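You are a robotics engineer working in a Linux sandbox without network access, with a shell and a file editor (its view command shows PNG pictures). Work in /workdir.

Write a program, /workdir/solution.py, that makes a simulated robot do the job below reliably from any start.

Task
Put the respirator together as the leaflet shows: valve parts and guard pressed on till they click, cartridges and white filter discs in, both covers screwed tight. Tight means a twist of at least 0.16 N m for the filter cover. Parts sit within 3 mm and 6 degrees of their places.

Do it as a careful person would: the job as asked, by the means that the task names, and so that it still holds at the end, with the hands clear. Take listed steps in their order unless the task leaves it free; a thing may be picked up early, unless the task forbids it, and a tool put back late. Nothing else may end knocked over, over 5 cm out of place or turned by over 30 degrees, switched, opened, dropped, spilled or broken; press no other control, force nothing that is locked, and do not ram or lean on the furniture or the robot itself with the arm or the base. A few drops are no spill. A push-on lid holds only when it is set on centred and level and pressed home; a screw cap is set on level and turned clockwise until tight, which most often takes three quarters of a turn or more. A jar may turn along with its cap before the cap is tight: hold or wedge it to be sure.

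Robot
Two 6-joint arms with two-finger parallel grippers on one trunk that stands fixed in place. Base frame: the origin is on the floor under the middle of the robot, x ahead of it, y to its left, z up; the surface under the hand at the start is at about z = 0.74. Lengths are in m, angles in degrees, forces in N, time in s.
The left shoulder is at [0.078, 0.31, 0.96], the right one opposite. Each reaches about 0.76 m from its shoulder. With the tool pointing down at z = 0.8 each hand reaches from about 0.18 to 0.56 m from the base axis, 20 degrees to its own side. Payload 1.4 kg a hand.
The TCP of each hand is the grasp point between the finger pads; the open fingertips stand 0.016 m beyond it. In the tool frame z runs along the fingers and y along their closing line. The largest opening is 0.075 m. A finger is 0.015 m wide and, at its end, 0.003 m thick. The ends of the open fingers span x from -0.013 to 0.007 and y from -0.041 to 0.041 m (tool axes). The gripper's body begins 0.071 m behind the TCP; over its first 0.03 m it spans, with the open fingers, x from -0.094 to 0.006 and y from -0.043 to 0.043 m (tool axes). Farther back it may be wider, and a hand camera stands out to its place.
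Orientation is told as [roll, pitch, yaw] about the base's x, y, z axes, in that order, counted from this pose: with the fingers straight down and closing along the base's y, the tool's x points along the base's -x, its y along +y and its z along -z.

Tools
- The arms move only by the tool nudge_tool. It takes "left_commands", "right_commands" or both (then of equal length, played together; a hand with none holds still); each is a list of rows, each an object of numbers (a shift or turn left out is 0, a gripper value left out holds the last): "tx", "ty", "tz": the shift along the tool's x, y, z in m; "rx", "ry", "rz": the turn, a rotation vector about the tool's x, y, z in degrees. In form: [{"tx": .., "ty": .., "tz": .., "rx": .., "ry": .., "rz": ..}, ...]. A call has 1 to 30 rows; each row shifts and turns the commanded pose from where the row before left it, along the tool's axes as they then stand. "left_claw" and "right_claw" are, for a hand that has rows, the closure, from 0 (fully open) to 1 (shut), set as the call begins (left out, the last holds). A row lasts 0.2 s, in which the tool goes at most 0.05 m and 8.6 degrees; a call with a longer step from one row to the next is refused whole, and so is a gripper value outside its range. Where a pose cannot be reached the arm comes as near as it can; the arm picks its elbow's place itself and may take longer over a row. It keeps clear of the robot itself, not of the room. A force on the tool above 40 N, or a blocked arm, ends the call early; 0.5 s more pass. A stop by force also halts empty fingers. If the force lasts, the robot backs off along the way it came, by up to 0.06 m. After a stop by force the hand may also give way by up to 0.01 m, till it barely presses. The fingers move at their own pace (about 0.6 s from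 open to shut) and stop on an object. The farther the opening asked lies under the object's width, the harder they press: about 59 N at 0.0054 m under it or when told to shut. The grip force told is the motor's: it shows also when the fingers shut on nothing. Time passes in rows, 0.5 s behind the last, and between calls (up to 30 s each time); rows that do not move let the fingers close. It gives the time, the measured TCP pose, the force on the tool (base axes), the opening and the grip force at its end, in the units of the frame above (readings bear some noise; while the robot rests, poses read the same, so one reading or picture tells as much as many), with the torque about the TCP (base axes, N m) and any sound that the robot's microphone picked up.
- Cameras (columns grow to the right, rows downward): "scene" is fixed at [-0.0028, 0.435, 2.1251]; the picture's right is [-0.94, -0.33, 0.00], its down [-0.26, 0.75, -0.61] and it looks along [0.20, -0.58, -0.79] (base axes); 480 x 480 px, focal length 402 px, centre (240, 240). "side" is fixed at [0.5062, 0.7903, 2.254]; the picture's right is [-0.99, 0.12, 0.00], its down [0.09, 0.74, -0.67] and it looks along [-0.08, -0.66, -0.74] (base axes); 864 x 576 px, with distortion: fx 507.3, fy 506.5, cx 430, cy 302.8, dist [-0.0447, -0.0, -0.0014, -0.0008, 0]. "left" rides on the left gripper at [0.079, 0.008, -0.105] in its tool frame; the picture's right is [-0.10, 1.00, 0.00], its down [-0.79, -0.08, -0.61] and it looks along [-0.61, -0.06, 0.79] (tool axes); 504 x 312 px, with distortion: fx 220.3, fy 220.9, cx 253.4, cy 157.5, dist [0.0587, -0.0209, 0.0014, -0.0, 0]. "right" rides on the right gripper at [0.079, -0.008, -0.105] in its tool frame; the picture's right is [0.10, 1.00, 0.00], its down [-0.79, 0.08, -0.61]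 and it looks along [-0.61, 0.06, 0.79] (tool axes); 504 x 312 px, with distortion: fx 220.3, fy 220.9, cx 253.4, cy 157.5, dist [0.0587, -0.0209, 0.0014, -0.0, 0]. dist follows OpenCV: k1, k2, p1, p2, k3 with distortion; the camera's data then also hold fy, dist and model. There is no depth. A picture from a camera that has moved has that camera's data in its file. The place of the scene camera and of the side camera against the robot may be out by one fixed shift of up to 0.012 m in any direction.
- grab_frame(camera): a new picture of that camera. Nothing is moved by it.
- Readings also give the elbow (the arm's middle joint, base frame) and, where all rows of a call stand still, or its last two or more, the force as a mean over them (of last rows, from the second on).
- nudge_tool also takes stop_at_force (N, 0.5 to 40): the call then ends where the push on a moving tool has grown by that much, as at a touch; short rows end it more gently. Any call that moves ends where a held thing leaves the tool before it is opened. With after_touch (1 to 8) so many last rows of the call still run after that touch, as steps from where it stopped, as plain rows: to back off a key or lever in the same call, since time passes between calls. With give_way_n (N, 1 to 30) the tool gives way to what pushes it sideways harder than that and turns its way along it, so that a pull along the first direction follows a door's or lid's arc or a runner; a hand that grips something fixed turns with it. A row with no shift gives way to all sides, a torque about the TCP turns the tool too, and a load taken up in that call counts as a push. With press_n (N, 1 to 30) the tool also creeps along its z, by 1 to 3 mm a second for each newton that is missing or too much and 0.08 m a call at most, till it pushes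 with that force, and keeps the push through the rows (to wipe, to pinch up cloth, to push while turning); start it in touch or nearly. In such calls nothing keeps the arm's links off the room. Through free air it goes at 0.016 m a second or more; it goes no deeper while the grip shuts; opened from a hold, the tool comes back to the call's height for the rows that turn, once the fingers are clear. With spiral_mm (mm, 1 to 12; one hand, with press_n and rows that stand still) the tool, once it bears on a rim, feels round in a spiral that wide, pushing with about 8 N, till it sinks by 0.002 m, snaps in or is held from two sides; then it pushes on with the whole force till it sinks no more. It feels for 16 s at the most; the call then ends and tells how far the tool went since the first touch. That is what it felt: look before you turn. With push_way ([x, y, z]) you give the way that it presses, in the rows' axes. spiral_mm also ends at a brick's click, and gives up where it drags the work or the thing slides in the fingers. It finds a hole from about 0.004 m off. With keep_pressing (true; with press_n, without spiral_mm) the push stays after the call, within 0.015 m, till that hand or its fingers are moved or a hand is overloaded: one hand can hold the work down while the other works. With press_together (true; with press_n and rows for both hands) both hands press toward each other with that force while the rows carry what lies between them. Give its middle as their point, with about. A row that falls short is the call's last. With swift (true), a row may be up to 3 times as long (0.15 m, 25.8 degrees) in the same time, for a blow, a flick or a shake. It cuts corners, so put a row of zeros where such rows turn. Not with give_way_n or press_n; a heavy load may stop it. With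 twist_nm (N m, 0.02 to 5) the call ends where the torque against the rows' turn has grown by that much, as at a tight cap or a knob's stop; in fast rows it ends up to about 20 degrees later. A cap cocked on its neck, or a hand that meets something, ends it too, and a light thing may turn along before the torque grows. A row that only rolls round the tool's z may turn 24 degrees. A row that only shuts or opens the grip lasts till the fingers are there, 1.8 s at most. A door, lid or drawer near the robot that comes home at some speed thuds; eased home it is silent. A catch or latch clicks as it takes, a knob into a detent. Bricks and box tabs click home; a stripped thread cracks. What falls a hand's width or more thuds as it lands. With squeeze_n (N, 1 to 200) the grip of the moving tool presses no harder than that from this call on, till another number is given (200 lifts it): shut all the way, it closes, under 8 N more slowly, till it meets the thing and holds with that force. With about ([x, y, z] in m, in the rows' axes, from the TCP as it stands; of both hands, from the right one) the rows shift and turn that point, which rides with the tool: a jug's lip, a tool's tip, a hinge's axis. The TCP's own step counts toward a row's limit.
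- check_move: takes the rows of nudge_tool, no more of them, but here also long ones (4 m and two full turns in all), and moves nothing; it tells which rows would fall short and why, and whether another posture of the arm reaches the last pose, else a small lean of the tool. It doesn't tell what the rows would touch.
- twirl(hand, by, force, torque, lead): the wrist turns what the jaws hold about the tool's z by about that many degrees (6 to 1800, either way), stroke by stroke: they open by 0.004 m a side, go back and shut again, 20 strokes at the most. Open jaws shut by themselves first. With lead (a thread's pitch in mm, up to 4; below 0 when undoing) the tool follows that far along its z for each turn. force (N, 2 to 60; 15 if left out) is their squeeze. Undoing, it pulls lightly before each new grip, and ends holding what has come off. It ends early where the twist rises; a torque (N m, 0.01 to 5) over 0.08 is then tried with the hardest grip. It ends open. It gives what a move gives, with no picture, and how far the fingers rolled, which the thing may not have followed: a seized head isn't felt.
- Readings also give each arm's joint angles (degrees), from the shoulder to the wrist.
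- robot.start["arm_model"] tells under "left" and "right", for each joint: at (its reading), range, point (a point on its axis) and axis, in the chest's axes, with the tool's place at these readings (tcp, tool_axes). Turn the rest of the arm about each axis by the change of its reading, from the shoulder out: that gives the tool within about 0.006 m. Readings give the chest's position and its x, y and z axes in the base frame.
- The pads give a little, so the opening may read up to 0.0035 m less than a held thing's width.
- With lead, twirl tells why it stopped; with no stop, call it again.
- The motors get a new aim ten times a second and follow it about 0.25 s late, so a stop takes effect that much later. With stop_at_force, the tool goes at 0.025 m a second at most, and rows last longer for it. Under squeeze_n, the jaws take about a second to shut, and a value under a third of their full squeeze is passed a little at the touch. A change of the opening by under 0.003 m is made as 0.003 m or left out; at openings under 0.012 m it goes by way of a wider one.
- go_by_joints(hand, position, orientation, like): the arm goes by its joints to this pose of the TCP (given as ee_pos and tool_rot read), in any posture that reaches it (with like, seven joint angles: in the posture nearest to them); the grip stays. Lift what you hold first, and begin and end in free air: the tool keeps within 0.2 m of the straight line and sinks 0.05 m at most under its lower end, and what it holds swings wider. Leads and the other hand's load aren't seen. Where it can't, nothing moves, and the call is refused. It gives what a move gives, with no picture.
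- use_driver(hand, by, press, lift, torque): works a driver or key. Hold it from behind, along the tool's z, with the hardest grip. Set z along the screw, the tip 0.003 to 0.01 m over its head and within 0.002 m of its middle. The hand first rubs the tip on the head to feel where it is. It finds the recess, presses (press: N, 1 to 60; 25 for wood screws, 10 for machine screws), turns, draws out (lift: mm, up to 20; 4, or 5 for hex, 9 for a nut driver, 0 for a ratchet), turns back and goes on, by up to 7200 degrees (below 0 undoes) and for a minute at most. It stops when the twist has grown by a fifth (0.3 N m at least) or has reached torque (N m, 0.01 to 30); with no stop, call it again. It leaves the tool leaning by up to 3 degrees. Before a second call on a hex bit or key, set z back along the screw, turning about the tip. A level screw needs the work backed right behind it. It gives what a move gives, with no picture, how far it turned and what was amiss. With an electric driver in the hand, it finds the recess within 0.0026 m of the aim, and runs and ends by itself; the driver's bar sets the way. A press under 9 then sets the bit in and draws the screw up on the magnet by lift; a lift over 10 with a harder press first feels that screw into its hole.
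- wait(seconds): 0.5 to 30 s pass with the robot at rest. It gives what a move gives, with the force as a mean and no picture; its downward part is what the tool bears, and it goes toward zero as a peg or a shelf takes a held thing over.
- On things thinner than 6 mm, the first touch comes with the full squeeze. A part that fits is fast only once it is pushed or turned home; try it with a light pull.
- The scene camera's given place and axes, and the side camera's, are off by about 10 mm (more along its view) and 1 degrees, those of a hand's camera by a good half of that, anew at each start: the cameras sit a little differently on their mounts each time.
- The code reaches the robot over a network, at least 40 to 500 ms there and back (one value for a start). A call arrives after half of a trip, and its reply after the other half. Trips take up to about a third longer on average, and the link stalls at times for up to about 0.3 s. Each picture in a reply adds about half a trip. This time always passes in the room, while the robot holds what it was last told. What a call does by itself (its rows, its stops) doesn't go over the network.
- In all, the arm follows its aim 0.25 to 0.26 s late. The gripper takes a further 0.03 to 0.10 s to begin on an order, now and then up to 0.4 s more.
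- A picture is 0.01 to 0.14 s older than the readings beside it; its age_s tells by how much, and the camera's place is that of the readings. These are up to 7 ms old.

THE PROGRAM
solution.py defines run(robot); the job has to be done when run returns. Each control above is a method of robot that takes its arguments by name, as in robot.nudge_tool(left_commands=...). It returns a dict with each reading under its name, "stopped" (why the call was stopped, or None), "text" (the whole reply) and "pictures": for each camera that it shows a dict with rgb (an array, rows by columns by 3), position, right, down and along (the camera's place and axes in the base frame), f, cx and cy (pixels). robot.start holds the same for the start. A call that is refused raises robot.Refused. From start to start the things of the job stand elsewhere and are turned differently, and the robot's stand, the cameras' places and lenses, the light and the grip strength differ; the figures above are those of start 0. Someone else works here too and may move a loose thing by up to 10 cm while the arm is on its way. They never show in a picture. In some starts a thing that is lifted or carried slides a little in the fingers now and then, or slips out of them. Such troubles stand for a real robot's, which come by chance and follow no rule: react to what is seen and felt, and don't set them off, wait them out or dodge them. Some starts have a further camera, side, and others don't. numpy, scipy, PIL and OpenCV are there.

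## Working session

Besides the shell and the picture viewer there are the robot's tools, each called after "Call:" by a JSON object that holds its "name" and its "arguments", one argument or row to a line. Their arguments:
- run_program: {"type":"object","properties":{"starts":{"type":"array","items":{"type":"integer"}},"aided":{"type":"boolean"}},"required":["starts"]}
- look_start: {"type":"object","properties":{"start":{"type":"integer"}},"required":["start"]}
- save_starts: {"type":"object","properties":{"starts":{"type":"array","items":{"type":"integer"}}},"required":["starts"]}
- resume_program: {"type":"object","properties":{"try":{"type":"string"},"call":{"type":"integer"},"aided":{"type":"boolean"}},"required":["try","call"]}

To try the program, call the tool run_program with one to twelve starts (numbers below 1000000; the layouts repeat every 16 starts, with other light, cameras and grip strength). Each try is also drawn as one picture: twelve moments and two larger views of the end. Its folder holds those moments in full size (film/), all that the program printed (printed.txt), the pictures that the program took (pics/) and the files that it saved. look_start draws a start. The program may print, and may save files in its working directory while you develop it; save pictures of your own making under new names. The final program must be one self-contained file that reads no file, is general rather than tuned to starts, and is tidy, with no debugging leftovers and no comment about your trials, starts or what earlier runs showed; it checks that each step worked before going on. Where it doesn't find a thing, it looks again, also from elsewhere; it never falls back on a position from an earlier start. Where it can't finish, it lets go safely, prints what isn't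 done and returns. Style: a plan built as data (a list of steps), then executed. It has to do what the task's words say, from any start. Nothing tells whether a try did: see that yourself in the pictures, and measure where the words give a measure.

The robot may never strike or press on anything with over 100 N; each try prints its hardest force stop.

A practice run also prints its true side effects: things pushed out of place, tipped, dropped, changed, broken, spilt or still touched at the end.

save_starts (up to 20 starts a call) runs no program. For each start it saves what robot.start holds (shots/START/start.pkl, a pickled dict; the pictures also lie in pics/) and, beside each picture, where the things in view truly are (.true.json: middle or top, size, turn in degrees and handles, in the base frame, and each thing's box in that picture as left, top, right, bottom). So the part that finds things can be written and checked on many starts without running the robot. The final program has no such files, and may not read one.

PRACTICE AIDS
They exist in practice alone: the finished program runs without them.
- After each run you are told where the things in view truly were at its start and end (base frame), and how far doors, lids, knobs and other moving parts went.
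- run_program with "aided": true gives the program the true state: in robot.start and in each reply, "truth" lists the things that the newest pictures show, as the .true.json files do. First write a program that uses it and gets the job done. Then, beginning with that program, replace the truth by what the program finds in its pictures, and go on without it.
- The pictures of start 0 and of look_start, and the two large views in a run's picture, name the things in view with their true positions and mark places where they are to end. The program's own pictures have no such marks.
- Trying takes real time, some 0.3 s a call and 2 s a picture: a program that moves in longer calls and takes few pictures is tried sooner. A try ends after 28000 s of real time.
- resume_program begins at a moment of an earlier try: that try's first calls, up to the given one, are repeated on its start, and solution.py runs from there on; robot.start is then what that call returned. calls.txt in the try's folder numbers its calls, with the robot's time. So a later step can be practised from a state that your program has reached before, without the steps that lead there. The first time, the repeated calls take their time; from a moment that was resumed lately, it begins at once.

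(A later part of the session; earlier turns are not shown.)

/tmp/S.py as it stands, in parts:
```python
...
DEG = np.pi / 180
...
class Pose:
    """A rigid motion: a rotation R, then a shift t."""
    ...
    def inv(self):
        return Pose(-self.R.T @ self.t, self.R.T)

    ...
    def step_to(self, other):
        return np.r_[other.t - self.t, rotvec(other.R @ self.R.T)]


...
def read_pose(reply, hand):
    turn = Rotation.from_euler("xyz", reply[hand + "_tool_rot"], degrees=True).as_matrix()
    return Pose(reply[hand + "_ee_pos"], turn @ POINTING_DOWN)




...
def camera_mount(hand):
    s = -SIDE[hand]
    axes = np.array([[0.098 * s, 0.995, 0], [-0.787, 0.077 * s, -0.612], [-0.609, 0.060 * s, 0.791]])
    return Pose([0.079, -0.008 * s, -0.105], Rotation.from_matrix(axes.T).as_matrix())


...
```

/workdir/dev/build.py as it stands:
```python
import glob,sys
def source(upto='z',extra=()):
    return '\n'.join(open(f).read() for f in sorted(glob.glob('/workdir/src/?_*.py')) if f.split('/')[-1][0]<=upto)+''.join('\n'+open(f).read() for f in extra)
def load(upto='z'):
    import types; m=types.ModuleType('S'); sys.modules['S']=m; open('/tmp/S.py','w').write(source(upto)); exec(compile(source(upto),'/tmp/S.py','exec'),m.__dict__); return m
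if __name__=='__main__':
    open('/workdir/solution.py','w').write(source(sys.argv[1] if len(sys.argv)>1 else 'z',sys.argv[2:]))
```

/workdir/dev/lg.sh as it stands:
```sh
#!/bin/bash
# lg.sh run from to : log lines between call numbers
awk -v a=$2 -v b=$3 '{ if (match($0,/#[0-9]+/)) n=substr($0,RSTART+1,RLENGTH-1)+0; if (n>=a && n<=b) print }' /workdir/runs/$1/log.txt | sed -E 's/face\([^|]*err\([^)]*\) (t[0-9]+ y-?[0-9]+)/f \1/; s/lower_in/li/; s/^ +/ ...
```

```bash
cd /workdir; cat > /tmp/q1.py <<'E'
import sys,pickle,numpy as np; sys.path.insert(0,'/workdir/dev')
import build
exec(build.source('z',[]))
np.set_printoptions(precision=2,suppress=True,linewidth=200)
for run in sys.argv[1:]:
  L=pickle.load(open(f'/workdir/runs/{run}/log.pkl','rb'))
  L=[l for l in L if 'refused' not in l[2]]
  last=None; D={}; ages=[]
  for n,(name,kw,r) in enumerate(L):
    if 'right_ee_pos' in r: last=r; ln=name
    if name=='grab_frame':
        h=kw['camera']; p=r['pictures'][h]; ages.append(p['age_s'])
        cam=Pose(p['position'],Rotation.from_matrix(np.array([p['right'],p['down'],p['along']]).T).as_matrix())
        m=read_pose(last,h).inv()@cam
        D.setdefault((h,ln),[]).append(camera_mount(h).step_to(m)*np.r_[[1000]*3,[1/DEG]*3])
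  T=[float(l.split()[1]) for l in open(f'/workdir/runs/{run}/calls.txt') if l[0].isdigit()]; N=[l.split()[3] for l in open(f'/workdir/runs/{run}/calls.txt') if l[0].isdigit()]
  print(run,'age %.3f'%np.mean(ages),'grab dt %.2f'%np.median([T[i]-T[i-1] for i in range(1,len(T)) if N[i]=='grab_frame']))
  for k,v in D.items():
    v=np.array(v)
    if len(v)>8 and k[0]=='right': print('   ',k,len(v),'med',np.median(v,0),'sd',v.std(0))
E
OMP_NUM_THREADS=1 python3 /tmp/q1.py 041_start24 039_start24 039_start25 039_start27 039_start26 039_start28 039_start30 039_start20 | head -40
```

```text
041_start24 age 0.034 grab dt 0.40
    ('right', 'nudge_tool') 12 med [ 0.48 -0.26 -0.33 -0.05 -0.01  0.06] sd [0.72 0.21 0.44 0.05 0.21 0.04]
    ('right', 'wait') 18 med [ 0.67 -0.15 -0.22 -0.06 -0.01  0.07] sd [0.14 0.16 0.19 0.03 0.03 0.02]
039_start24 age 0.035 grab dt 0.40
    ('right', 'nudge_tool') 73 med [ 0.64 -0.08 -0.2  -0.04 -0.03  0.06] sd [0.98 0.4  0.68 0.05 0.33 0.08]
    ('right', 'go_by_joints') 74 med [ 0.62 -0.05 -0.28 -0.03 -0.01  0.06] sd [0.21 0.34 0.27 0.05 0.08 0.04]
039_start25 age 0.033 grab dt 0.10
    ('right', 'nudge_tool') 70 med [-2.07  0.75  3.48  0.05 -0.05  0.01] sd [0.19 0.34 0.18 0.04 0.04 0.04]
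    ('right', 'go_by_joints') 39 med [-2.04  0.88  3.44  0.06 -0.02  0.01] sd [0.2  0.31 0.17 0.03 0.04 0.04]
039_start27 age 0.041 grab dt 0.20
    ('right', 'nudge_tool') 109 med [-0.38 -0.08  0.   -0.01  0.02  0.  ] sd [0.27 0.27 0.2  0.03 0.04 0.04]
    ('right', 'go_by_joints') 124 med [-0.34 -0.17 -0.02 -0.02  0.02  0.01] sd [0.34 0.27 0.27 0.05 0.05 0.04]
039_start26 age 0.035 grab dt 0.20
    ('right', 'nudge_tool') 128 med [-0.43  0.14  0.09 -0.01 -0.04  0.02] sd [0.33 0.38 0.28 0.04 0.07 0.04]
    ('right', 'go_by_joints') 113 med [-0.48 -0.03  0.1  -0.01 -0.04  0.01] sd [0.46 0.47 0.39 0.05 0.08 0.06]
039_start28 age 0.031 grab dt 0.20
    ('right', 'nudge_tool') 117 med [-0.58 -0.06  0.07  0.05 -0.02 -0.03] sd [0.29 0.39 0.25 0.04 0.04 0.04]
    ('right', 'go_by_joints') 99 med [-0.6  -0.05 -0.03  0.05 -0.01 -0.02] sd [0.48 0.45 0.24 0.04 0.06 0.05]
039_start30 age 0.081 grab dt 0.10
    ('right', 'nudge_tool') 137 med [ 0.73 -0.21 -0.2   0.04  0.01  0.  ] sd [0.3  0.38 0.18 0.04 0.04 0.04]
    ('right', 'go_by_joints') 113 med [ 0.79 -0.16 -0.2   0.03  0.01  0.  ] sd [0.25 0.43 0.19 0.03 0.05 0.04]
039_start20 age 0.034 grab dt 0.20
    ('right', 'nudge_tool') 56 med [-0.68  0.22  0.06 -0.04 -0.05  0.01] sd [0.45 0.49 0.27 0.04 0.09 0.03]
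    ('right', 'go_by_joints') 66 med [-0.65  0.04 -0.03 -0.04 -0.06  0.  ] sd [0.5  0.47 0.25 0.07 0.07 0.05]
```

```bash
cd /workdir; for s in 17 20 25 26 28 30; do echo == $s; grep -B3 -E '^!! #[0-9]+ (take|lower_in|put_down|stroke|set_fork)' runs/039_start$s/log.txt | grep -v '^--' | cut -c1-210 | head -9; done
```

```text
== 17
     sink (-7.3 -0.2 -10.2) -> (3.4 0.1 1.5) 3
   REFUSED go_by_joints it found no way there; nothing moved
   #522 nudge_tool {'right hand out of reach, approached as far as the arm can': "row 1 (row 1: the arm would meet the robot's body; short by 0.004 m and 0.0 degrees)"}
!! #522 take: the right arm stopped: right hand out of reach, approached as far as the arm can
== 20
     #672 lower_in F(2.1 -1.9 3.8) Tz -0.06 moved(-0.1 0.0 -0.2) yaw 0
#673 lower_in:1626 l face(387 -16 789) t2 y-91 err(-12 -4 2) t0 y-91 s73 | blue on(1.9 -0.1 62.7) t2.9 true(3.8 2.2 61.0) t6 s100 F(2 -2 4) w12.5
     #674 relax F(-3.4 2.8 -1.1) Tz 0.01 moved(0.1 -0.1 0.6) yaw 0
!! #674 lower_in: the blue valve disc does not go into its place
== 25
>> #29 take right seat lean 12 turn 0 cost 5.7 t=38 real=55
#31 take:1522 r seat(296 -44 761) t1 err(-3 4 2) t0 s100 F(-3 -3 0) w45.5
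#33 take:1525 r seat(296 -44 761) t1 err(-35 37 2) t0 s16!,16!,28! F(1 2 3) w45.5
!! #33 take: the valve seat has moved
>> #335 fit press a blue disc onto the pin in the other cup t=308 real=465
>> #340 take right blue lean 2 turn -40 cost 8.8 t=308 real=466
#342 take:1522 r blue(196 -197 747) t0 err(1 3 1) t0 s15!,15!,15! F(4 1 1) w27.4
!! #342 take: the blue valve disc has moved
#344 search r fa90/0 co63/0 co6/0 ca49/0 ca10/0 wh85/0 wh10/0 bl4/0
== 26
>> #591 take right cartridge lean 8 turn 0 cost 6.7 t=611 real=967
#593 take:1522 r cart(378 91 762) t0 err(-2 -14 1) t0 s97 F(0 -1 -0) w71.2
#595 take:1525 r cart(378 91 762) t0 err(-66 8 1) t0 s14!,15!,14! F(-5 -8 -2) w71.2
!! #595 take: the cartridge has moved
== 28
>> #487 take right cartridge lean 8 turn 0 cost 6.6 t=506 real=814
#489 take:1522 r cart(551 -206 760) t1 err(-0 -8 -1) t0 s91 F(-3 -0 0) w71.3
#491 take:1525 r cart(551 -205 760) t1 err(8 -64 -1) t0 s13!,13!,19! F(-13 -2 0) w71.3
!! #491 take: the cartridge has moved
== 30
#339 take:1522 r blue(378 -225 754) t1 err(1 -4 -0) t0 s100 F(5 2 1) w27.4
#341 take:1525 r blue(379 -225 753) t1 err(-3 4 -1) t0 s90 F(1 0 4) w27.4
#343 take:1525 r blue(379 -225 753) t1 err(-16 31 -1) t0 s3!,3!,12! F(-0 1 1) w27.4
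!! #343 take: the blue valve disc has moved
```

```bash
cd /workdir; grep -nE '^(>>|!!)' runs/039_start20/log.txt | cut -c1-120 | sed -n 14,40p; dev/lg.sh 039_start20 470 674 200 | grep -E 'blue|>>' | sed -E 's/^(#[0-9]+) ([a-z_]+):[0-9]+/\1 \2/' | head -48
```

```text
146:>> #232 fit press a blue disc onto the pin in one cup t=244 real=432
147:>> #234 take left facepiece lean 18 turn -2 cost 0.4 t=244 real=435
165:>> #267 put_down (395 32 825) t=275 real=470
173:>> #285 take right blue lean 18 turn 0 cost 6.2 t=298 real=510
187:>> #307 lower_in first cup in hand(0.7 -0.2 18.9)(-13 -1 -56) t=319 real=544
227:>> #377 press_home  t=374 real=652
238:>> #388 fit press a blue disc onto the pin in the other cup t=390 real=692
239:>> #390 take left blue lean 18 turn 0 cost 6.5 t=395 real=695
253:>> #411 lower_in second cup in hand(4.3 -0.3 19.3)(-12 2 -56) t=417 real=724
401:!! #674 lower_in: the blue valve disc does not go into its place
402:!! #674 fit: the blue valve disc does not go into its place
403:>> #674 recover  t=617 real=1143
404:>> #675 fit press a blue disc onto the pin in the other cup t=619 real=1145
405:>> #675 lower_in second cup in hand(5.6 0.0 14.7)(-9 1 -57) t=619 real=1145
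497:>> #841 press_home  t=744 real=1394
507:>> #851 fit put one cartridge in t=759 real=1433
508:>> #853 take right cartridge lean 8 turn 0 cost 6.1 t=765 real=1438
522:>> #873 lower_in first cup in hand(0.7 0.2 31.8)(-7 -1 -57) t=784 real=1465
542:>> #902 fit put the other cartridge in t=809 real=1511
543:>> #904 take left cartridge lean 8 turn 0 cost 6.5 t=814 real=1515
557:>> #925 lower_in second cup in hand(2.9 -0.1 33.2)(-8 0 -57) t=835 real=1538
577:>> #959 fit lay a white disc on one cartridge t=864 real=1584
578:>> #961 take right white lean 10 turn 0 cost 6.1 t=870 real=1590
592:>> #981 lower_in first cup in hand(-2.2 -0.6 14.5)(-9 3 -56) t=889 real=1611
605:>> #1007 fit lay a white disc on the other cartridge t=912 real=1644
606:>> #1009 take left white lean 10 turn 0 cost 6.5 t=917 real=1648
620:>> #1027 lower_in second cup in hand(0.7 -0.3 13.3)(-9 2 -57) t=935 real=1668
#473 descend l f t0 y-90 s71 | blue on(0.1 -0.4 60.5) t1.3 true(1.0 2.0 59.0) t11 s100 F(-0 0 6) w12.5
#476 li l f t0 y-90 s71 | blue on(0.1 -0.8 60.4) t1.7 true(1.0 2.0 59.0) t11 s100 F(-3 2 4) w12.5
#480 take_aim l f t0 y-90 s73 | blue on(-1.2 -1.4 67.9) t1.7 true(0.0 1.0 66.0) t11 s100 F(1 -2 -1) w12.5
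#487 take_aim l f t0 y-90 s73 | blue on(-0.4 -0.7 67.1) t1.7 true(1.0 2.0 66.0) t10 s100 F(-1 2 -1) w12.5
#490 take_aim l f t0 y-90 s72 | blue on(-0.4 -0.7 67.3) t1.9 true(0.0 2.0 66.0) t11 s100 F(-4 3 -1) w12.5
#492 take_aim l f t0 y-90 s73 | blue on(0.0 -0.2 67.5) t1.7 true(1.0 2.0 66.0) t10 s100 F(-0 1 0) w12.5
#497 li l f t0 y-90 s71 | blue on(-0.4 -0.8 62.6) t2.2 true(0.0 2.0 61.0) t11 s100 F(-2 2 1) w12.5
#501 descend l f t0 y-90 s72 | blue on(-0.9 -1.7 58.9) t2.8 true(0.0 1.0 57.0) t11 s94 F(-3 3 0) w12.5
#505 descend l f t0 y-90 s68 | blue on(-0.9 -1.7 58.5) t3.3 true(0.0 1.0 57.0) t10 s94 F(-5 5 4) w12.5
#508 li l f t0 y-90 s72 | blue on(-1.1 -1.8 58.4) t3.3 true(0.0 1.0 56.0) t9 s82 F(2 -3 5) w12.5
#512 take_aim l f t0 y-90 s75 | blue on(1.4 1.1 69.2) t2.0 true(2.0 3.0 67.0) t7 s100 F(7 -6 0) w12.5
#515 take_aim l f t0 y-90 s71 | blue on(1.4 1.8 68.9) t2.0 true(2.0 4.0 67.0) t7 s100 F(1 0 -0) w12.5
#520 li l f t0 y-90 s71 | blue on(0.0 0.1 62.5) t2.3 true(1.0 2.0 60.0) t8 s100 F(-2 2 -0) w12.5
#524 descend l f t0 y-90 s69 | blue on(0.1 0.2 62.1) t2.2 true(1.0 2.0 60.0) t8 s100 F(-0 -0 4) w12.5
#527 li l f t0 y-90 s73 | blue on(-0.2 -0.5 61.7) t2.1 true(1.0 1.0 60.0) t8 s94 F(4 -4 5) w12.5
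#531 take_aim l f t0 y-90 s72 | blue on(-1.2 0.8 67.8) t2.2 true(0.0 3.0 66.0) t8 s94 F(2 -1 -2) w12.5
#538 take_aim l f t0 y-90 s74 | blue on(0.3 1.9 67.5) t2.2 true(1.0 4.0 65.0) t7 s100 F(2 -2 0) w12.5
#545 take_aim l f t0 y-90 s70 | blue on(-0.5 1.4 67.7) t2.1 true(0.0 3.0 66.0) t8 s100 F(-0 1 -0) w12.5
#550 li l f t0 y-90 s69 | blue on(-1.2 0.0 62.6) t2.2 true(0.0 2.0 61.0) t8 s100 F(-3 4 0) w12.5
#554 descend l f t0 y-90 s72 | blue on(-0.4 -0.5 61.6) t1.9 true(0.0 1.0 60.0) t8 s100 F(-2 1 4) w12.5
#557 li l f t0 y-90 s73 | blue on(-0.3 -0.7 61.3) t2.1 true(0.0 1.0 59.0) t8 s100 F(-2 2 3) w12.5
#561 take_aim l f t0 y-90 s75 | blue on(0.7 -0.1 69.2) t1.8 true(2.0 2.0 67.0) t8 s100 F(4 -3 -0) w12.5
#566 take_aim l f t0 y-90 s72 | blue on(2.2 0.4 69.1) t1.9 true(3.0 2.0 67.0) t7 s100 F(4 -4 0) w12.5
#569 li l f t0 y-90 s71 | blue on(0.4 -1.7 61.5) t1.6 true(1.0 -0.0 60.0) t8 s100 F(-1 1 0) w12.5
#573 descend l f t0 y-90 s68 | blue on(0.2 -1.0 60.8) t1.9 true(1.0 1.0 59.0) t8 s100 F(-2 1 2) w12.5
#576 li l f t0 y-90 s69 | blue on(-0.6 -1.9 60.2) t2.3 true(0.0 -0.0 58.0) t9 s89 F(1 -2 3) w12.5
#580 take_aim l f t0 y-90 s72 | blue on(-2.4 -0.5 68.1) t2.8 true(-2.0 2.0 66.0) t9 s100 F(6 -5 -3) w12.5
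#587 take_aim l f t0 y-90 s72 | blue on(-1.3 0.1 68.0) t2.4 true(0.0 2.0 66.0) t8 s94 F(-1 -0 -2) w12.5
#589 take_aim l f t0 y-90 s72 | blue on(-1.4 0.3 68.3) t2.3 true(-1.0 2.0 66.0) t8 s100 F(-0 0 1) w12.5
#594 li l f t0 y-90 s72 | blue on(-2.4 -1.0 62.9) t2.4 true(-1.0 1.0 61.0) t9 s100 F(-2 1 2) w12.5
#598 descend l f t0 y-90 s73 | blue on(-0.8 -1.5 58.3) t1.8 true(0.0 1.0 56.0) t8 s100 F(-1 1 0) w12.5
#602 descend l f t0 y-90 s65,70! | blue on(-0.7 -1.3 58.0) t1.6 true(0.0 1.0 56.0) t8 s94 F(-3 3 4) w12.5
#605 li l f t0 y-90 s69 | blue on(-0.9 -1.6 57.9) t1.7 true(0.0 1.0 56.0) t8 s94 F(-2 2 4) w12.5
#609 take_aim l f t0 y-90 s73 | blue on(-0.1 -2.0 68.2) t1.5 true(1.0 -0.0 66.0) t7 s100 F(2 -2 -1) w12.5
#613 take_aim l f t0 y-90 s73 | blue on(1.1 -1.7 68.2) t1.6 true(2.0 1.0 66.0) t7 s100 F(-0 0 -0) w12.5
#615 take_aim l f t0 y-90 s74 | blue on(1.3 -1.4 68.5) t1.6 true(2.0 1.0 66.0) t7 s100 F(-0 -0 -0) w12.5
#618 li l f t0 y-90 s71 | blue on(0.2 -2.4 61.9) t1.3 true(1.0 -0.0 60.0) t7 s94 F(2 -2 0) w12.5
#622 descend l f t0 y-90 s70 | blue on(0.1 -1.1 60.8) t1.7 true(1.0 1.0 59.0) t7 s100 F(-2 2 2) w12.5
#625 li l f t0 y-90 s70 | blue on(-0.9 -1.8 57.8) t1.8 true(0.0 1.0 56.0) t7 s100 F(-3 1 4) w12.5
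#629 take_aim l f t0 y-91 s74 | blue on(0.4 2.1 68.0) t3.1 true(0.7 4.2 66.0) t6 s100 F(4 -2 -1) w12.5
#632 take_aim l f t0 y-91 s71 | blue on(0.2 2.7 66.9) t3.3 true(0.7 5.2 65.0) t6 s100 F(-2 2 -1) w12.5
#637 li l f t0 y-91 s73 | blue on(-0.8 1.5 63.2) t3.0 true(-0.2 3.2 61.0) t6 s100 F(-1 1 1) w12.5
#640 li l f t0 y-91 s69 | blue on(-0.7 1.3 62.8) t3.0 true(-0.2 3.2 61.0) t6 s100 F(-5 4 3) w12.5
#644 take_aim l f t0 y-91 s71 | blue on(1.7 -0.3 67.9) t2.1 true(1.8 1.2 66.0) t5 s100 F(0 -1 -2) w12.5
#651 take_aim l f t0 y-91 s74 | blue on(1.6 -0.2 67.5) t2.6 true(1.8 2.2 66.0) t5 s93 F(-2 2 -1) w12.5
#658 take_aim l f t0 y-91 s72 | blue on(4.1 2.6 68.2) t3.5 true(4.7 4.2 66.0) t5 s100 F(3 -3 -1) w12.5
#661 take_aim l f t0 y-91 s75 | blue on(3.0 1.0 68.3) t3.3 true(3.8 3.2 66.0) t5 s100 F(1 -0 -0) w12.5
#666 li l f t0 y-91 s73 | blue on(2.2 -0.1 62.8) t2.6 true(2.8 2.2 61.0) t6 s100 F(-4 4 1) w12.5
```

```bash
cd /workdir/dev; cat wh2.py; OMP_NUM_THREADS=1 python3 wh2.py 039_start27 | cut -c1-200 | tail -40
```

```text
import pickle,sys,numpy as np
d=sys.argv[1]; L=pickle.load(open(f'/workdir/runs/{d}/log.pkl','rb')); n=0; last={}; ev=[]
for name,kw,r in L[1:]:
    n+='refused' not in r
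    if name!='grab_frame':
        rows=[v for k,v in kw.items() if k.endswith('commands')]; c=[v for k,v in kw.items() if k.endswith('claw')]
        ev.append('j' if name=='go_by_joints' else 'c' if name=='check_move' else ('open' if c[0]<.9 else 'shut%d'%kw.get('squeeze_n',0)) if c else 'N%d'%len(rows[0])); continue
    T=r.get('truth') or []; f=[t for t in T if 'facep' in t['name']]
    if not f: continue
    f=f[0]; a=np.radians(f['yaw']); R=np.array([[np.cos(a),np.sin(a)],[-np.sin(a),np.cos(a)]]); now=dict(last); now['f']=(round(f['centre'][0]*1000),round(f['centre'][1]*1000),f['yaw'],f['tilt'])
    for t in T:
        for nm,z in (('white filter',0.056),('filter cart',0.040)):
            if nm in t['name'] and abs(t['centre'][2]-f['centre'][2]-z)<0.003:
                p=R@(np.array(t['centre'][:2])-f['centre'][:2])*1000; k=int(p[0]<0); now[nm[0]+str(k)]=(*np.round(p-[48*(1-2*k),10],1).tolist(),int((t['yaw']-f['yaw'])%360),round((t['centre'][2]-f['centre'][2])*1000))
    if now!=last: print(n,''.join(e if len(e)==1 else ' '+e+' ' for e in ev)[-60:],'|',' '.join(f'{k}{now[k]}' for k in sorted(now)).replace(',','')); ev=[]
    last=now
258  N10  | f(364 -86 -74.0 3)
260  N4  | f(364 -87 -74.0 3)
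272 jjjjjjjjj open  N6  | f(365 -89 -73.0 0)
321 n  N4  N4 jjjjjjjjjjjjj shut4  N6  N6  N6  N3  N3 jjjjjjjjjj | f(366 -89 -72.0 0)
338 jjjjj shut20  N6  N6  N6  N6  N6  N7 j open  | f(365 -88 -72.0 0)
413 jjjjjjjjjjjjjjjjjjjjj shut20  N6  N6  N6  N6  N6  N7 j open  | f(365 -89 -72.0 0)
461 pen  N4  N4 jjjjjjj shut30  N6  N5  N5  N2  N3 jjjjjjjjjjjjj | f(365 -89 -72.0 0) f0(0.3 -0.5 15 41)
464 jj | f(365 -89 -72.0 0) f0(0.6 0.5 15 40)
528 4 jjjjjjjjjjj shut30  N6  N6  N9  N2  N3 jjjjjjjjjjjjjjjjjjj | f(365 -89 -72.0 0) f0(0.6 0.5 15 40) f1(-0.1 0.4 71 42)
531 jj | f(365 -89 -72.0 0) f0(0.6 0.5 15 40) f1(-0.1 0.4 71 40)
579 2 c open  N4  N4 jjjj shut6  N6  N6  N8  N2  N3 jjjjjjjjjjjj | f(365 -89 -72.0 0) f0(0.6 0.5 15 40) f1(-0.1 0.4 71 40) w0(0.6 0.5 18 56)
623 N12 c open  N4  N4 jjjjjjjjj shut6  N6  N6  N8  N2  N3 jjjjj | f(365 -89 -72.0 0) f0(0.6 0.5 15 40) f1(-1.1 0.7 70 40) w0(0.6 0.5 18 56) w1(-0.1 0.4 311 56)
688  jjjjjjjjjjjjjjj shut30  N6  N6  N8  N2  N3 jjjjjjjjjjjjjjjj | f(365 -90 -72.0 0) f0(0.6 0.5 16 40) f1(0.2 1.3 71 40) w0(0.3 2.7 18 56) w1(0.5 2.3 312 56)
701 jjjjjjjjjj | f(365 -90 -72.0 0) f0(0.6 0.5 15 40) f1(0.2 1.3 71 40) w0(0.3 2.7 18 56) w1(0.5 2.3 312 56)
714 jjjjjjjjjj | f(365 -91 -72.0 0) f0(-0.3 0.8 16 40) f1(-0.1 0.4 72 40) w0(-0.0 4.9 19 56) w1(2.0 3.9 315 56)
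746 jjjjjjjjjjjjjjjjjjjjjjj | f(369 -91 -71.0 0) f0(0.2 0.9 9 40) f1(0.0 1.2 68 40) w0(-2.4 -0.3 15 56) w1(1.3 5.0 317 56)
754 jjjjjjj | f(369 -91 -71.0 0) f0(0.2 0.9 9 40) f1(0.0 1.2 68 40) w0(-2.0 0.6 15 56) w1(1.3 5.0 317 56)
768 jjjjjjjjjjjj | f(369 -91 -71.0 0) f0(0.5 1.9 9 40) f1(0.0 1.2 68 40) w0(-2.0 0.6 15 56) w1(1.3 5.0 317 56)
822 jjjjjjjjjjjjjjjjjjjjjjjjjjjjjjjjjjjjjjjjjjj | f(369 -91 -71.0 0) f0(0.2 0.9 10 40) f1(1.0 0.9 68 40) w0(-3.6 -1.0 13 56) w1(0.4 5.3 318 56)
831 jj shut7  N13 j open  | f(369 -91 -71.0 0) f0(-0.1 -0.0 10 40) f1(1.0 0.9 68 40) w0(-3.6 -1.0 12 56) w1(1.3 5.0 317 56)
876 open  N4  N4 jjjjjjjjjjjjj shut30  N6  N6  N12  N2  N3 jjjjj | f(369 -91 -71.0 0) f0(-0.1 -0.0 10 40) f1(1.0 0.9 68 40) w0(-3.6 -1.0 12 56) w1(0.1 4.4 318 56)
891 jjjjjjjjjj | f(370 -91 -71.0 0) f0(-0.1 -0.0 10 40) f1(0.7 -0.0 67 41) w0(1.4 1.5 11 56) w1(2.6 2.5 319 57)
894 jj | f(370 -91 -71.0 0) f0(-0.1 -0.0 10 40) f1(0.7 -0.0 67 40) w0(1.4 1.5 11 56) w1(1.6 2.8 319 56)
916 ut7  N13 j open  N4  open  open  N3  N3 j N4  N3  shut2  N4  | f(369 -91 -71.0 0) f0(-0.1 -0.0 10 40) f1(1.0 0.9 67 40) w0(1.4 1.5 11 56) w1(2.0 3.7 319 56)
941 jjjjjjjjjj shut7  N29 j open jjjjjj N24  | f(369 -91 -71.0 0) f0(-0.1 -0.0 10 40) f1(0.7 -0.0 67 40) w0(0.5 1.9 11 56) w1(2.0 3.7 319 56)
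970 jjjjjjjjjjjjjjj shut7  N29 j open jjjjjj N24  | f(369 -91 -71.0 0) f0(-0.1 -0.0 10 40) f1(-0.3 0.3 67 40) w0(0.5 1.9 11 56) w1(1.6 2.8 319 56)
986 jjjjjjjjjjjjj | f(369 -90 -71.0 0) f0(0.8 -0.4 10 40) f1(0.7 -0.0 67 40) w0(1.4 1.5 11 56) w1(2.6 2.5 319 56)
999  shut7  N29 j open jjjjjjj N24  | f(369 -90 -71.0 0) f0(-0.1 -0.0 10 40) f1(0.7 -0.0 67 40) w0(1.4 1.5 11 56) w1(1.6 2.8 319 56)
1024 jjjjjjjjjjj shut7  N29 j open jjjjj N24  | f(368 -90 -71.0 0) f0(-0.1 -0.0 10 40) f1(1.0 0.9 67 40) w0(1.4 1.5 11 56) w1(2.0 3.7 319 56)
1059 jjjjjjj shut7  shut30  open  N29 j N17 j shut2  open jjjjjjj | f(374 -94 -106.0 0) f0(0.2 -0.3 10 40) f1(0.6 -0.7 67 40) w0(1.6 2.1 11 56) w1(1.7 2.7 319 56)
1067  N4  open  N6  N5  N27  N23  shut0  | f(374 -94 -106.0 0) f0(0.2 -0.3 10 40) f1(0.6 -0.7 67 40) w0(1.6 2.1 11 56) w1(2.7 3.0 319 56)
1080  open  open  N3  N3  N4  N3  shut2  N4  | f(374 -94 -106.0 0) f0(0.2 -0.3 10 40) f1(1.6 -0.4 67 40) w0(1.6 2.1 11 56) w1(2.7 3.0 319 56)
1094 jjjjjjjjjjj | f(373 -95 -106.0 0) f0(-1.0 0.3 10 40) f1(0.3 0.3 67 40) w0(0.6 1.9 11 56) w1(1.4 3.7 319 56)
1106  shut7  N29 j open jjjjjj N24  | f(373 -95 -106.0 0) f0(-0.1 0.6 10 40) f1(1.3 0.5 67 40) w0(1.6 2.1 11 56) w1(2.4 4.0 319 56)
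1131 jjjjjjjjjjj shut7  N29 j open jjjjj N24  | f(373 -96 -106.0 0) f0(0.2 -0.3 10 40) f1(0.3 0.3 67 40) w0(0.9 0.9 11 56) w1(1.7 2.7 319 56)
1157 jjjjjjjjjjj shut7  N29 j open jjjjjj N24  | f(372 -96 -106.0 0) f0(-0.1 0.6 10 40) f1(0.3 0.3 67 40) w0(1.6 2.1 11 56) w1(1.4 3.7 319 56)
1166 jjjjjjj | f(372 -96 -106.0 0) f0(-0.1 0.6 10 40) f1(0.3 0.3 67 40) w0(1.6 2.1 11 56) w1(2.4 4.0 319 56)
1189 jjjjjjjjj shut7  N29 j open jjjjjj N24  | f(372 -97 -106.0 0) f0(-1.0 0.3 10 40) f1(0.3 0.3 67 40) w0(0.6 1.9 11 56) w1(1.4 3.7 319 56)
1203 jjjjjjjjjjj | f(372 -97 -106.0 0) f0(-0.8 -0.6 10 40) f1(0.3 0.3 67 40) w0(0.6 1.9 11 56) w1(1.4 3.7 319 56)
1219  shut7  shut30  open  N29 j N17 j shut2  open jjjjjj | f(375 -96 -110.0 0) f0(-0.5 -0.2 10 40) f1(0.6 0.4 67 40) w0(1.0 1.5 11 56) w1(1.8 3.0 319 56)
```

```bash
cd /workdir; dev/lg.sh 039_start27 660 835 180 | sed -E 's/^(#[0-9]+) ([a-z_]+):[0-9]+/\1 \2/; s/ w6[0-9.]+$//' | head -120
```

```text
#661 li r f t0 y-72 s76 | cove on(-4.3 1.1 138.8) t1.4 true(-3.2 1.7 138.5) t2 y15 s70 F(4 1 0)
#663 li r f t0 y-72 s78 | cove on(-0.8 2.2 124.0) t1.1 true(0.3 2.7 124.5) t2 y14 s70 F(0 -0 1)
#665 li r f t0 y-72 s79 | cove on(-0.1 1.6 109.2) t0.7 true(-0.0 1.7 108.5) t1 y14 s70 F(-0 -0 2)
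 trim (-1.7 0.2 -6.1) -> (0.4 0.1 1.5) 4
#670 li r f t0 y-72 s80 | cove on(0.3 -0.3 101.3) t0.9 true(0.6 0.5 100.5) t0 y14 s71 F(3 1 -1)
 trim (0.3 0.3 -4.1) -> (0.2 0.0 0.6) 1
#672 descend r f t0 y-72 s76 | cove on(0.0 -0.3 96.9) t1.3 true(0.6 0.5 96.5) t1 y14 s73 F(-4 -2 -0)
 trim (0.2 0.0 -4.5) -> (-0.7 0.0 1.0) 1
#674 descend r f t0 y-72 s81 | cove on(-0.1 0.6 91.2) t1.5 true(-0.0 1.7 90.5) t1 y14 s73 F(-7 -3 -1)
 trim (-0.7 0.0 -3.7) -> (-0.3 0.0 -0.5) 1
#676 descend r f t0 y-72 s81 | cove on(-0.1 0.3 88.1) t1.8 true(-0.0 1.7 87.5) t1 y14 s74 F(-1 0 2)
 trim (-0.3 -0.0 -4.6) -> (0.0 -0.0 0.1) 1
#678 take_aim r f t0 y-72 s81 | cove on(0.0 0.0 83.5) t2.3 true(0.9 1.4 82.5) t2 y14 s72 F(-1 -0 0)
 line_up (-0.1 0.1 -5.0) -> (-2.0 -0.1 -5.1) 4
#683 take_aim r f t0 y-72 s78 | cove on(-0.2 2.1 83.4) t1.8 true(0.3 2.7 82.5) t1 y14 s74 F(1 1 -2)
 sink (-2.2 0.2 -7.9) -> (0.1 0.2 -2.0) 4
#688 li r f t0 y-72 s76 | cove on(-0.2 -0.6 77.9) t4.3 true(-0.3 0.8 76.5) t4 y14 s79 F(-2 -1 2)
 #689 li F(2.1 1.5 2.2) Tz 0.02 moved(0.2 -0.2 0.1) yaw -0
 #690 li F(-1.2 0.0 4.6) Tz -0.03 moved(-0.0 -0.0 -0.2) yaw 0
#691 li r f t0 y-72 s80 | cove on(-0.3 -0.7 78.0) t4.5 true(-0.3 0.8 76.5) t4 y14 s75 F(-1 0 5)
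 #692 relax F(-3.2 -1.9 -2.0) Tz 0.03 moved(-0.1 -0.0 0.4) yaw 0
 trim (0.8 -0.5 5.0) -> (-0.6 0.3 0.5) 1
#694 take_aim r f t0 y-72 s75 | cove on(0.2 0.5 82.9) t3.8 true(0.3 2.7 81.5) t3 y14 s72 F(2 2 -2)
 line_up (-0.5 0.3 -4.4) -> (-3.5 0.2 -4.4) 6
#701 take_aim r f t0 y-72 s76 | cove on(-0.4 3.3 82.8) t3.2 true(-1.0 5.2 81.5) t3 y14 s74 F(3 1 0)
 line_up (-3.4 0.1 -4.3) -> (-1.9 -0.2 -4.3) 3
#705 take_aim r f t0 y-72 s74 | cove on(-0.7 1.8 82.9) t3.5 true(-0.4 4.0 81.5) t3 y14 s73 F(4 3 -1)
 line_up (-1.9 -0.3 -4.4) -> (-1.8 -0.3 -4.4) 2
#708 take_aim r f t0 y-72 s76 | cove on(-0.7 1.7 82.9) t3.4 true(-0.4 4.0 81.5) t3 y14 s72 F(1 1 0)
 line_up (-1.9 -0.4 -4.3) -> (-1.9 -0.2 -4.2) 1
 sink (-1.9 -0.2 -7.3) -> (1.0 0.4 -2.2) 4
#714 li r f t0 y-72 s75 | cove on(0.1 -0.9 78.2) t4.7 true(-0.0 1.7 77.5) t4 y15 s72 F(-3 -1 2)
 #715 li F(-1.1 -0.4 1.6) Tz 0.02 moved(0.1 0.1 0.1) yaw 0
 #716 li F(-3.8 -1.5 5.1) Tz 0.00 moved(-0.0 -0.0 -0.2) yaw 0
#717 li r f t0 y-72 s77 | cove on(0.0 -0.8 78.2) t4.6 true(-0.0 1.7 77.5) t4 y15 s74 F(-4 -2 5)
 #718 relax F(-2.6 -1.5 -0.3) Tz 0.03 moved(0.0 0.0 0.3) yaw 0
 trim (-0.2 -0.2 5.0) -> (-1.3 -0.1 -0.1) 1
#720 take_aim r f t0 y-72 s73 | cove on(-0.1 0.2 83.2) t3.9 true(-1.0 2.1 81.5) t3 y15 s72 F(4 2 -1)
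 sink (-0.4 0.0 -7.7) -> (1.2 0.1 -2.4) 4
#725 li r f t0 y-72 s77 | cove on(0.0 -1.0 78.2) t4.6 true(-0.3 0.8 77.5) t4 y15 s73 F(-0 -1 2)
 #726 li F(-1.0 -0.9 1.9) Tz 0.00 moved(0.1 0.0 -0.0) yaw -0
 #727 li F(-2.8 -1.5 5.1) Tz -0.04 moved(0.0 -0.0 -0.2) yaw 0
#728 li r f t0 y-72 s77 | cove on(-0.0 -0.9 78.1) t4.5 true(-0.0 1.7 77.5) t4 y15 s72 F(-3 -2 5)
 #729 relax F(-1.2 -1.0 -0.7) Tz 0.00 moved(0.0 -0.0 0.4) yaw 0
 trim (2.1 -0.2 5.0) -> (-0.2 -0.2 -0.6) 1
#731 take_aim r f t0 y-72 s71 | cove on(-0.1 1.2 83.4) t3.6 true(-0.7 3.0 82.5) t3 y15 s71 F(2 1 -2)
 line_up (-0.2 0.1 -4.9) -> (-2.1 0.2 -5.3) 2
#734 take_aim r f t0 y-72 s74 | cove on(-0.5 3.1 83.9) t3.1 true(-1.0 5.2 82.5) t3 y15 s72 F(4 3 0)
 sink (-3.3 0.1 -8.3) -> (-1.6 0.1 -2.3) 4
#739 li r f t0 y-72 s76 | cove on(-0.3 1.6 78.3) t4.0 true(-0.4 4.0 77.5) t3 y15 s75 F(-1 -0 4)
 #740 li F(2.1 0.7 2.8) Tz 0.06 moved(0.1 0.0 0.1) yaw 0
 #741 li F(-0.6 -1.0 4.4) Tz 0.01 moved(-0.0 -0.0 -0.2) yaw 0
#742 li r f t0 y-72 s76 | cove on(-0.4 1.6 78.3) t4.1 true(-0.4 4.0 77.5) t4 y15 s74 F(-1 -1 4)
 #743 relax F(-0.8 -0.5 -0.3) Tz 0.02 moved(-2.3 -1.7 1.0) yaw -0
 trim (1.6 1.6 4.3) -> (0.3 0.3 -0.7) 2
#746 take_aim r f t0 y-71 s49!,29!,77 | cove on(-2.5 -4.9 84.1) t3.9 true(-2.7 -1.3 84.5) t4 y15 s22!,22!,51! F(-1 0 -1)
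 line_up (4.5 -1.8 -5.7) -> (-0.5 0.0 -4.9) 7
#754 take_aim r f t0 y-71 s71 | cove on(-0.8 -0.2 83.1) t3.0 true(-1.1 3.5 83.5) t5 y15 s46!,46!,24! F(3 2 1)
 line_up (0.1 0.5 -4.7) -> (-0.1 0.2 -4.5) 6
#761 take_aim r f t0 y-71 s73 | cove on(-1.1 -0.2 83.1) t3.0 true(-1.1 3.5 83.5) t5 y15 s50!,50!,44! F(1 1 0)
 line_up (0.0 0.2 -4.6) -> (-0.1 0.2 -4.7) 6
#768 take_aim r f t0 y-71 s73 | cove on(-1.1 -0.2 83.2) t2.9 true(-1.1 3.5 83.5) t5 y15 s67!,67!,20! F(0 -0 -1)
 line_up (-0.0 0.2 -4.7) -> (-0.1 0.2 -4.7) 6
 sink (-0.2 -1.1 -7.7) -> (1.0 -1.1 -4.0) 4
#779 li r f t0 y-71 s74 | cove on(-1.2 -1.1 79.8) t3.9 true(-1.4 2.5 80.5) t4 y15 s75!,75!,69! F(-5 -2 3)
 #780 li F(-1.6 -0.2 2.2) Tz -0.05 moved(-0.1 -0.1 0.1) yaw 0
 #781 li F(-1.7 -0.6 3.3) Tz -0.02 moved(-0.0 -0.0 -0.2) yaw 0
#782 li r f t0 y-71 s75 | cove on(-1.3 -1.1 79.8) t3.9 true(-1.4 2.5 80.5) t4 y15 s75!,75!,70! F(-2 -1 3)
 #783 relax F(-3.0 -1.4 -1.1) Tz 0.03 moved(-0.2 -0.1 0.4) yaw 0
 trim (1.2 -2.7 3.3) -> (-0.2 -0.5 0.1) 1
#785 take_aim r f t0 y-71 s70 | cove on(1.0 0.0 83.0) t3.6 true(0.2 4.1 83.5) t4 y15 s75!,75!,55! F(0 1 -2)
 line_up (0.0 -0.3 -4.5) -> (-0.5 -0.3 -4.3) 6
#792 take_aim r f t0 y-71 s70 | cove on(0.7 3.1 84.8) t3.9 true(0.2 4.1 83.5) t4 y15 s73 F(-1 -1 -0)
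 line_up (-3.2 -0.1 -6.1) -> (-2.7 -0.1 -6.3) 2
#795 take_aim r f t0 y-71 s72 | cove on(0.8 2.9 84.9) t4.1 true(0.2 4.1 83.5) t4 y15 s78 F(2 2 0)
 line_up (-3.0 -0.0 -6.2) -> (-2.3 -0.0 -5.3) 6
#802 take_aim r f t0 y-71 s74 | cove on(0.9 2.2 84.0) t4.0 true(0.8 2.8 82.5) t4 y15 s80 F(1 1 -0)
 sink (-2.3 1.2 -8.5) -> (-1.8 1.8 -5.6) 6
#809 li r f t0 y-71 s74 | cove on(1.2 2.0 81.4) t3.3 true(0.8 2.8 80.5) t3 y15 s81 F(-4 -2 4)
 #810 li F(-1.7 -1.0 2.3) Tz 0.00 moved(0.0 0.1 0.2) yaw 0
 #811 li F(-0.6 -0.7 3.5) Tz -0.01 moved(-0.0 -0.0 -0.1) yaw 0
#812 li r f t0 y-71 s72 | cove on(1.1 2.0 81.3) t3.2 true(0.8 2.8 80.5) t3 y15 s77 F(-1 -1 4)
 #813 relax F(-2.5 -1.9 -2.0) Tz -0.02 moved(-0.5 -0.3 0.4) yaw 0
 trim (-2.8 2.8 1.8) -> (0.1 -0.2 2.0) 1
#815 take_aim r f t0 y-71 s74 | cove on(-1.4 -1.6 81.4) t2.1 true(-1.4 -0.7 80.5) t2 y15 s78 F(-3 -1 -1)
 line_up (-0.2 -0.1 -2.9) -> (-1.2 0.1 -3.0) 1
#817 take_aim r f t0 y-71 s77 | cove on(-1.4 -0.7 81.4) t2.3 true(-1.1 0.3 80.5) t2 y15 s77 F(-2 -1 -0)
 sink (0.4 -1.4 -5.9) -> (0.4 -0.3 -1.7) 4
#822 li r f t0 y-71 s75 | cove on(-0.3 -0.4 77.0) t2.3 true(0.2 0.9 76.5) t2 y15 s77 F(-1 0 2)
 #823 li F(-3.1 -1.4 2.3) Tz 0.02 moved(0.1 0.0 -0.1) yaw 0
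 #824 li F(1.2 -0.2 4.0) Tz -0.01 moved(-0.0 -0.0 -0.1) yaw 0
#825 li r f t0 y-71 s76 | cove on(-0.3 -0.4 76.9) t2.4 true(0.2 0.9 76.5) t2 y15 s78 F(1 -0 4)
>> #825 catch_thread  t=860 real=1380
 #826 catch_thread F(-2.0 -1.2 3.6) Tz -0.03 moved(0.0 0.0 -0.0) yaw 0 w68.6 g8
#827 catch_thread r f t0 y-71 s76 | cove on(-0.3 -0.3 76.9) t2.3 true(0.2 0.9 76.5) t2 y15 s77 F(-2 -1 4)
 #828 sweep F(2.6 1.2 2.1) Tz 0.08 moved(0.3 1.8 -2.2) yaw -44 w68.6 g7
 #829 relax F(-0.9 -1.4 -1.4) Tz 0.02 moved(-0.2 -0.1 0.2) yaw 0
#831 leave_on r f t0 y-71 s61,63! | cove on(-1.0 -0.5 76.9) t0.4 true(0.2 0.9 74.5) t0 y332 s84 F(-1 -0 -1) w74.9
#833 leave_on r f t0 y-71 s63,64! | cove on(-0.9 -0.4 77.0) t0.5 true(0.2 0.9 74.5) t0 y332 s94 F(-0 -1 -2) w74.9
>> #833 fit set the other cover on t=871 real=1402
>> #835 take left cover lean 8 turn 0 cost 6.8 t=876 real=1405
```

```bash
cd /workdir; dev/lg.sh 039_start20 390 476 190 | sed -E 's/^(#[0-9]+) ([a-z_]+):[0-9]+/\1 \2/' | head -60
```

```text
>> #390 take left blue lean 18 turn 0 cost 6.5 t=395 real=695
#392 take l blue(419 123 754) t2 err(-11 -6 -0) t0 s96 F(-4 2 -1) w26.9
#394 take l blue(419 123 754) t2 err(-11 -6 -0) t0 s100 F(-2 1 2) w26.9
#396 take l blue(419 123 754) t2 err(-11 -6 -0) t0 s100 F(0 0 2) w26.9
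 trim (-0.9 -1.5 -2.9) -> (0.1 -0.1 -1.1) 2
#399 take_aim l blue(419 123 754) t2 err(-11 -6 -0) t0 s100 F(-3 -0 2) w26.9
 line_up (0.3 0.3 -6.9) -> (-3.1 0.2 -7.8) 1
#401 take_aim l blue(419 123 754) t2 err(-11 -6 -0) t0 s100 F(3 -1 -0) w26.9
 sink (-3.0 0.2 -8.5) -> (1.0 0.2 0.3) 2
 trim (1.1 0.3 -6.7) -> (0.7 0.3 -0.4) 3
#407 come_round l blue(419 123 754) t2 err(-11 -6 -0) t0 s93 F(1 0 -0) w26.9
 #408 come_round F(0.8 -0.3 0.5) Tz -0.05 moved(2.4 -1.2 0.4) yaw 0 w12.5 g8
#409 take l blue(418 123 754) t6 err(-11 -5 -0) t0 s100 F(1 -0 0) w12.5
#411 take l blue(417 123 807) t7 err(-11 -6 -1) t0 s100 F(-0 1 -3) w12.5
>> #411 li second cup in hand(4.3 -0.3 19.3)(-12 2 -56) t=417 real=724
#414 li l f t0 y-90 s79 | blue on(-0.3 -0.3 140.2) t1.4 true(-1.0 -0.0 143.0) t8 s100 F(-5 4 -2) w12.5
#416 li l f t0 y-90 s78 | blue on(-1.1 1.4 92.0) t2.8 true(-2.0 2.0 94.0) t8 s82 F(1 -1 2) w12.5
#418 li l f t0 y-90 s75 | blue on(-0.9 0.2 76.4) t1.7 true(-2.0 -0.0 78.0) t9 s76 F(0 -0 1) w12.5
 trim (0.3 -0.9 -5.4) -> (0.1 -0.0 -0.7) 3
#422 li l f t0 y-90 s74 | blue on(-0.1 -0.4 72.8) t1.5 true(-1.0 -0.0 74.0) t9 s94 F(-3 2 -0) w12.5
 trim (0.3 0.1 -3.8) -> (1.7 0.1 1.6) 1
#424 take_aim l f t0 y-90 s73 | blue on(-1.2 -1.6 67.6) t0.5 true(-2.0 -1.0 68.0) t10 s100 F(-2 2 0) w12.5
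 line_up (1.9 0.1 -3.6) -> (-1.1 0.1 -4.1) 6
#431 take_aim l f t0 y-90 s76 | blue on(0.4 0.1 68.2) t1.0 true(0.0 1.0 68.0) t9 s88 F(-1 0 0) w12.5
 line_up (-0.5 0.2 -4.1) -> (-1.3 -0.1 -4.2) 2
#434 take_aim l f t0 y-90 s70 | blue on(0.6 0.9 68.6) t1.5 true(0.0 2.0 69.0) t9 s100 F(-1 1 -0) w12.5
 sink (-1.2 -0.2 -7.6) -> (0.1 0.0 -0.4) 2
#437 li l f t0 y-90 s67 | blue on(-0.2 -0.1 62.0) t0.9 true(0.0 1.0 62.0) t10 s100 F(-2 1 2) w12.5
 trim (0.1 -0.2 -4.5) -> (-0.6 0.3 -1.9) 3
#441 descend l f t0 y-90 s70 | blue on(0.4 0.4 59.8) t0.7 true(1.0 2.0 60.0) t10 s100 F(-5 3 1) w12.5
 trim (-0.7 0.0 -5.8) -> (-0.8 0.1 -5.2) 3
#445 descend l f t0 y-90 s67 | blue on(0.4 0.1 59.7) t0.6 true(1.0 1.0 59.0) t10 s94 F(-3 2 6) w12.5
 #446 li F(7.2 -4.3 3.8) Tz -0.01 moved(0.0 -0.0 0.6) yaw -0
 #447 li F(3.2 -3.2 4.9) Tz -0.03 moved(-0.2 0.2 -0.5) yaw -0
#448 li l f t0 y-90 s71 | blue on(0.4 -0.3 59.9) t0.5 true(1.0 1.0 59.0) t10 s100 F(3 -3 5) w12.5
 #449 relax F(-4.1 5.3 -0.9) Tz -0.01 moved(-0.3 0.2 0.4) yaw -0
 trim (0.6 0.6 8.7) -> (0.3 0.1 0.0) 2
#452 take_aim l f t0 y-90 s73 | blue on(-0.2 -0.6 68.1) t0.9 true(0.0 1.0 67.0) t10 s100 F(1 -1 -2) w12.5
 line_up (0.5 0.1 -4.1) -> (-1.6 -0.1 -4.0) 6
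#459 take_aim l f t0 y-90 s72 | blue on(0.5 1.0 68.4) t1.1 true(1.0 3.0 67.0) t9 s100 F(0 -0 -1) w12.5
 sink (-1.3 -0.3 -7.3) -> (-0.3 -0.2 -0.9) 2
#462 li l f t0 y-90 s69 | blue on(0.2 0.4 62.6) t1.0 true(1.0 2.0 61.0) t10 s100 F(-2 1 1) w12.5
 trim (-0.5 -0.2 -5.1) -> (-0.1 -0.2 -3.0) 3
#466 descend l f t0 y-90 s69 | blue on(-0.1 0.0 60.8) t1.2 true(1.0 2.0 60.0) t10 s100 F(-5 5 2) w12.5
 trim (-0.1 -0.2 -6.8) -> (-0.2 -0.0 -6.0) 6
#473 descend l f t0 y-90 s71 | blue on(0.1 -0.4 60.5) t1.3 true(1.0 2.0 59.0) t11 s100 F(-0 0 6) w12.5
 #474 li F(1.5 -0.3 2.1) Tz 0.00 moved(-0.3 -0.4 0.5) yaw -0
 #475 li F(-2.7 2.4 3.5) Tz -0.01 moved(-0.3 0.2 -0.5) yaw -0
#476 li l f t0 y-90 s71 | blue on(0.1 -0.8 60.4) t1.7 true(1.0 2.0 59.0) t11 s100 F(-3 2 4) w12.5
```

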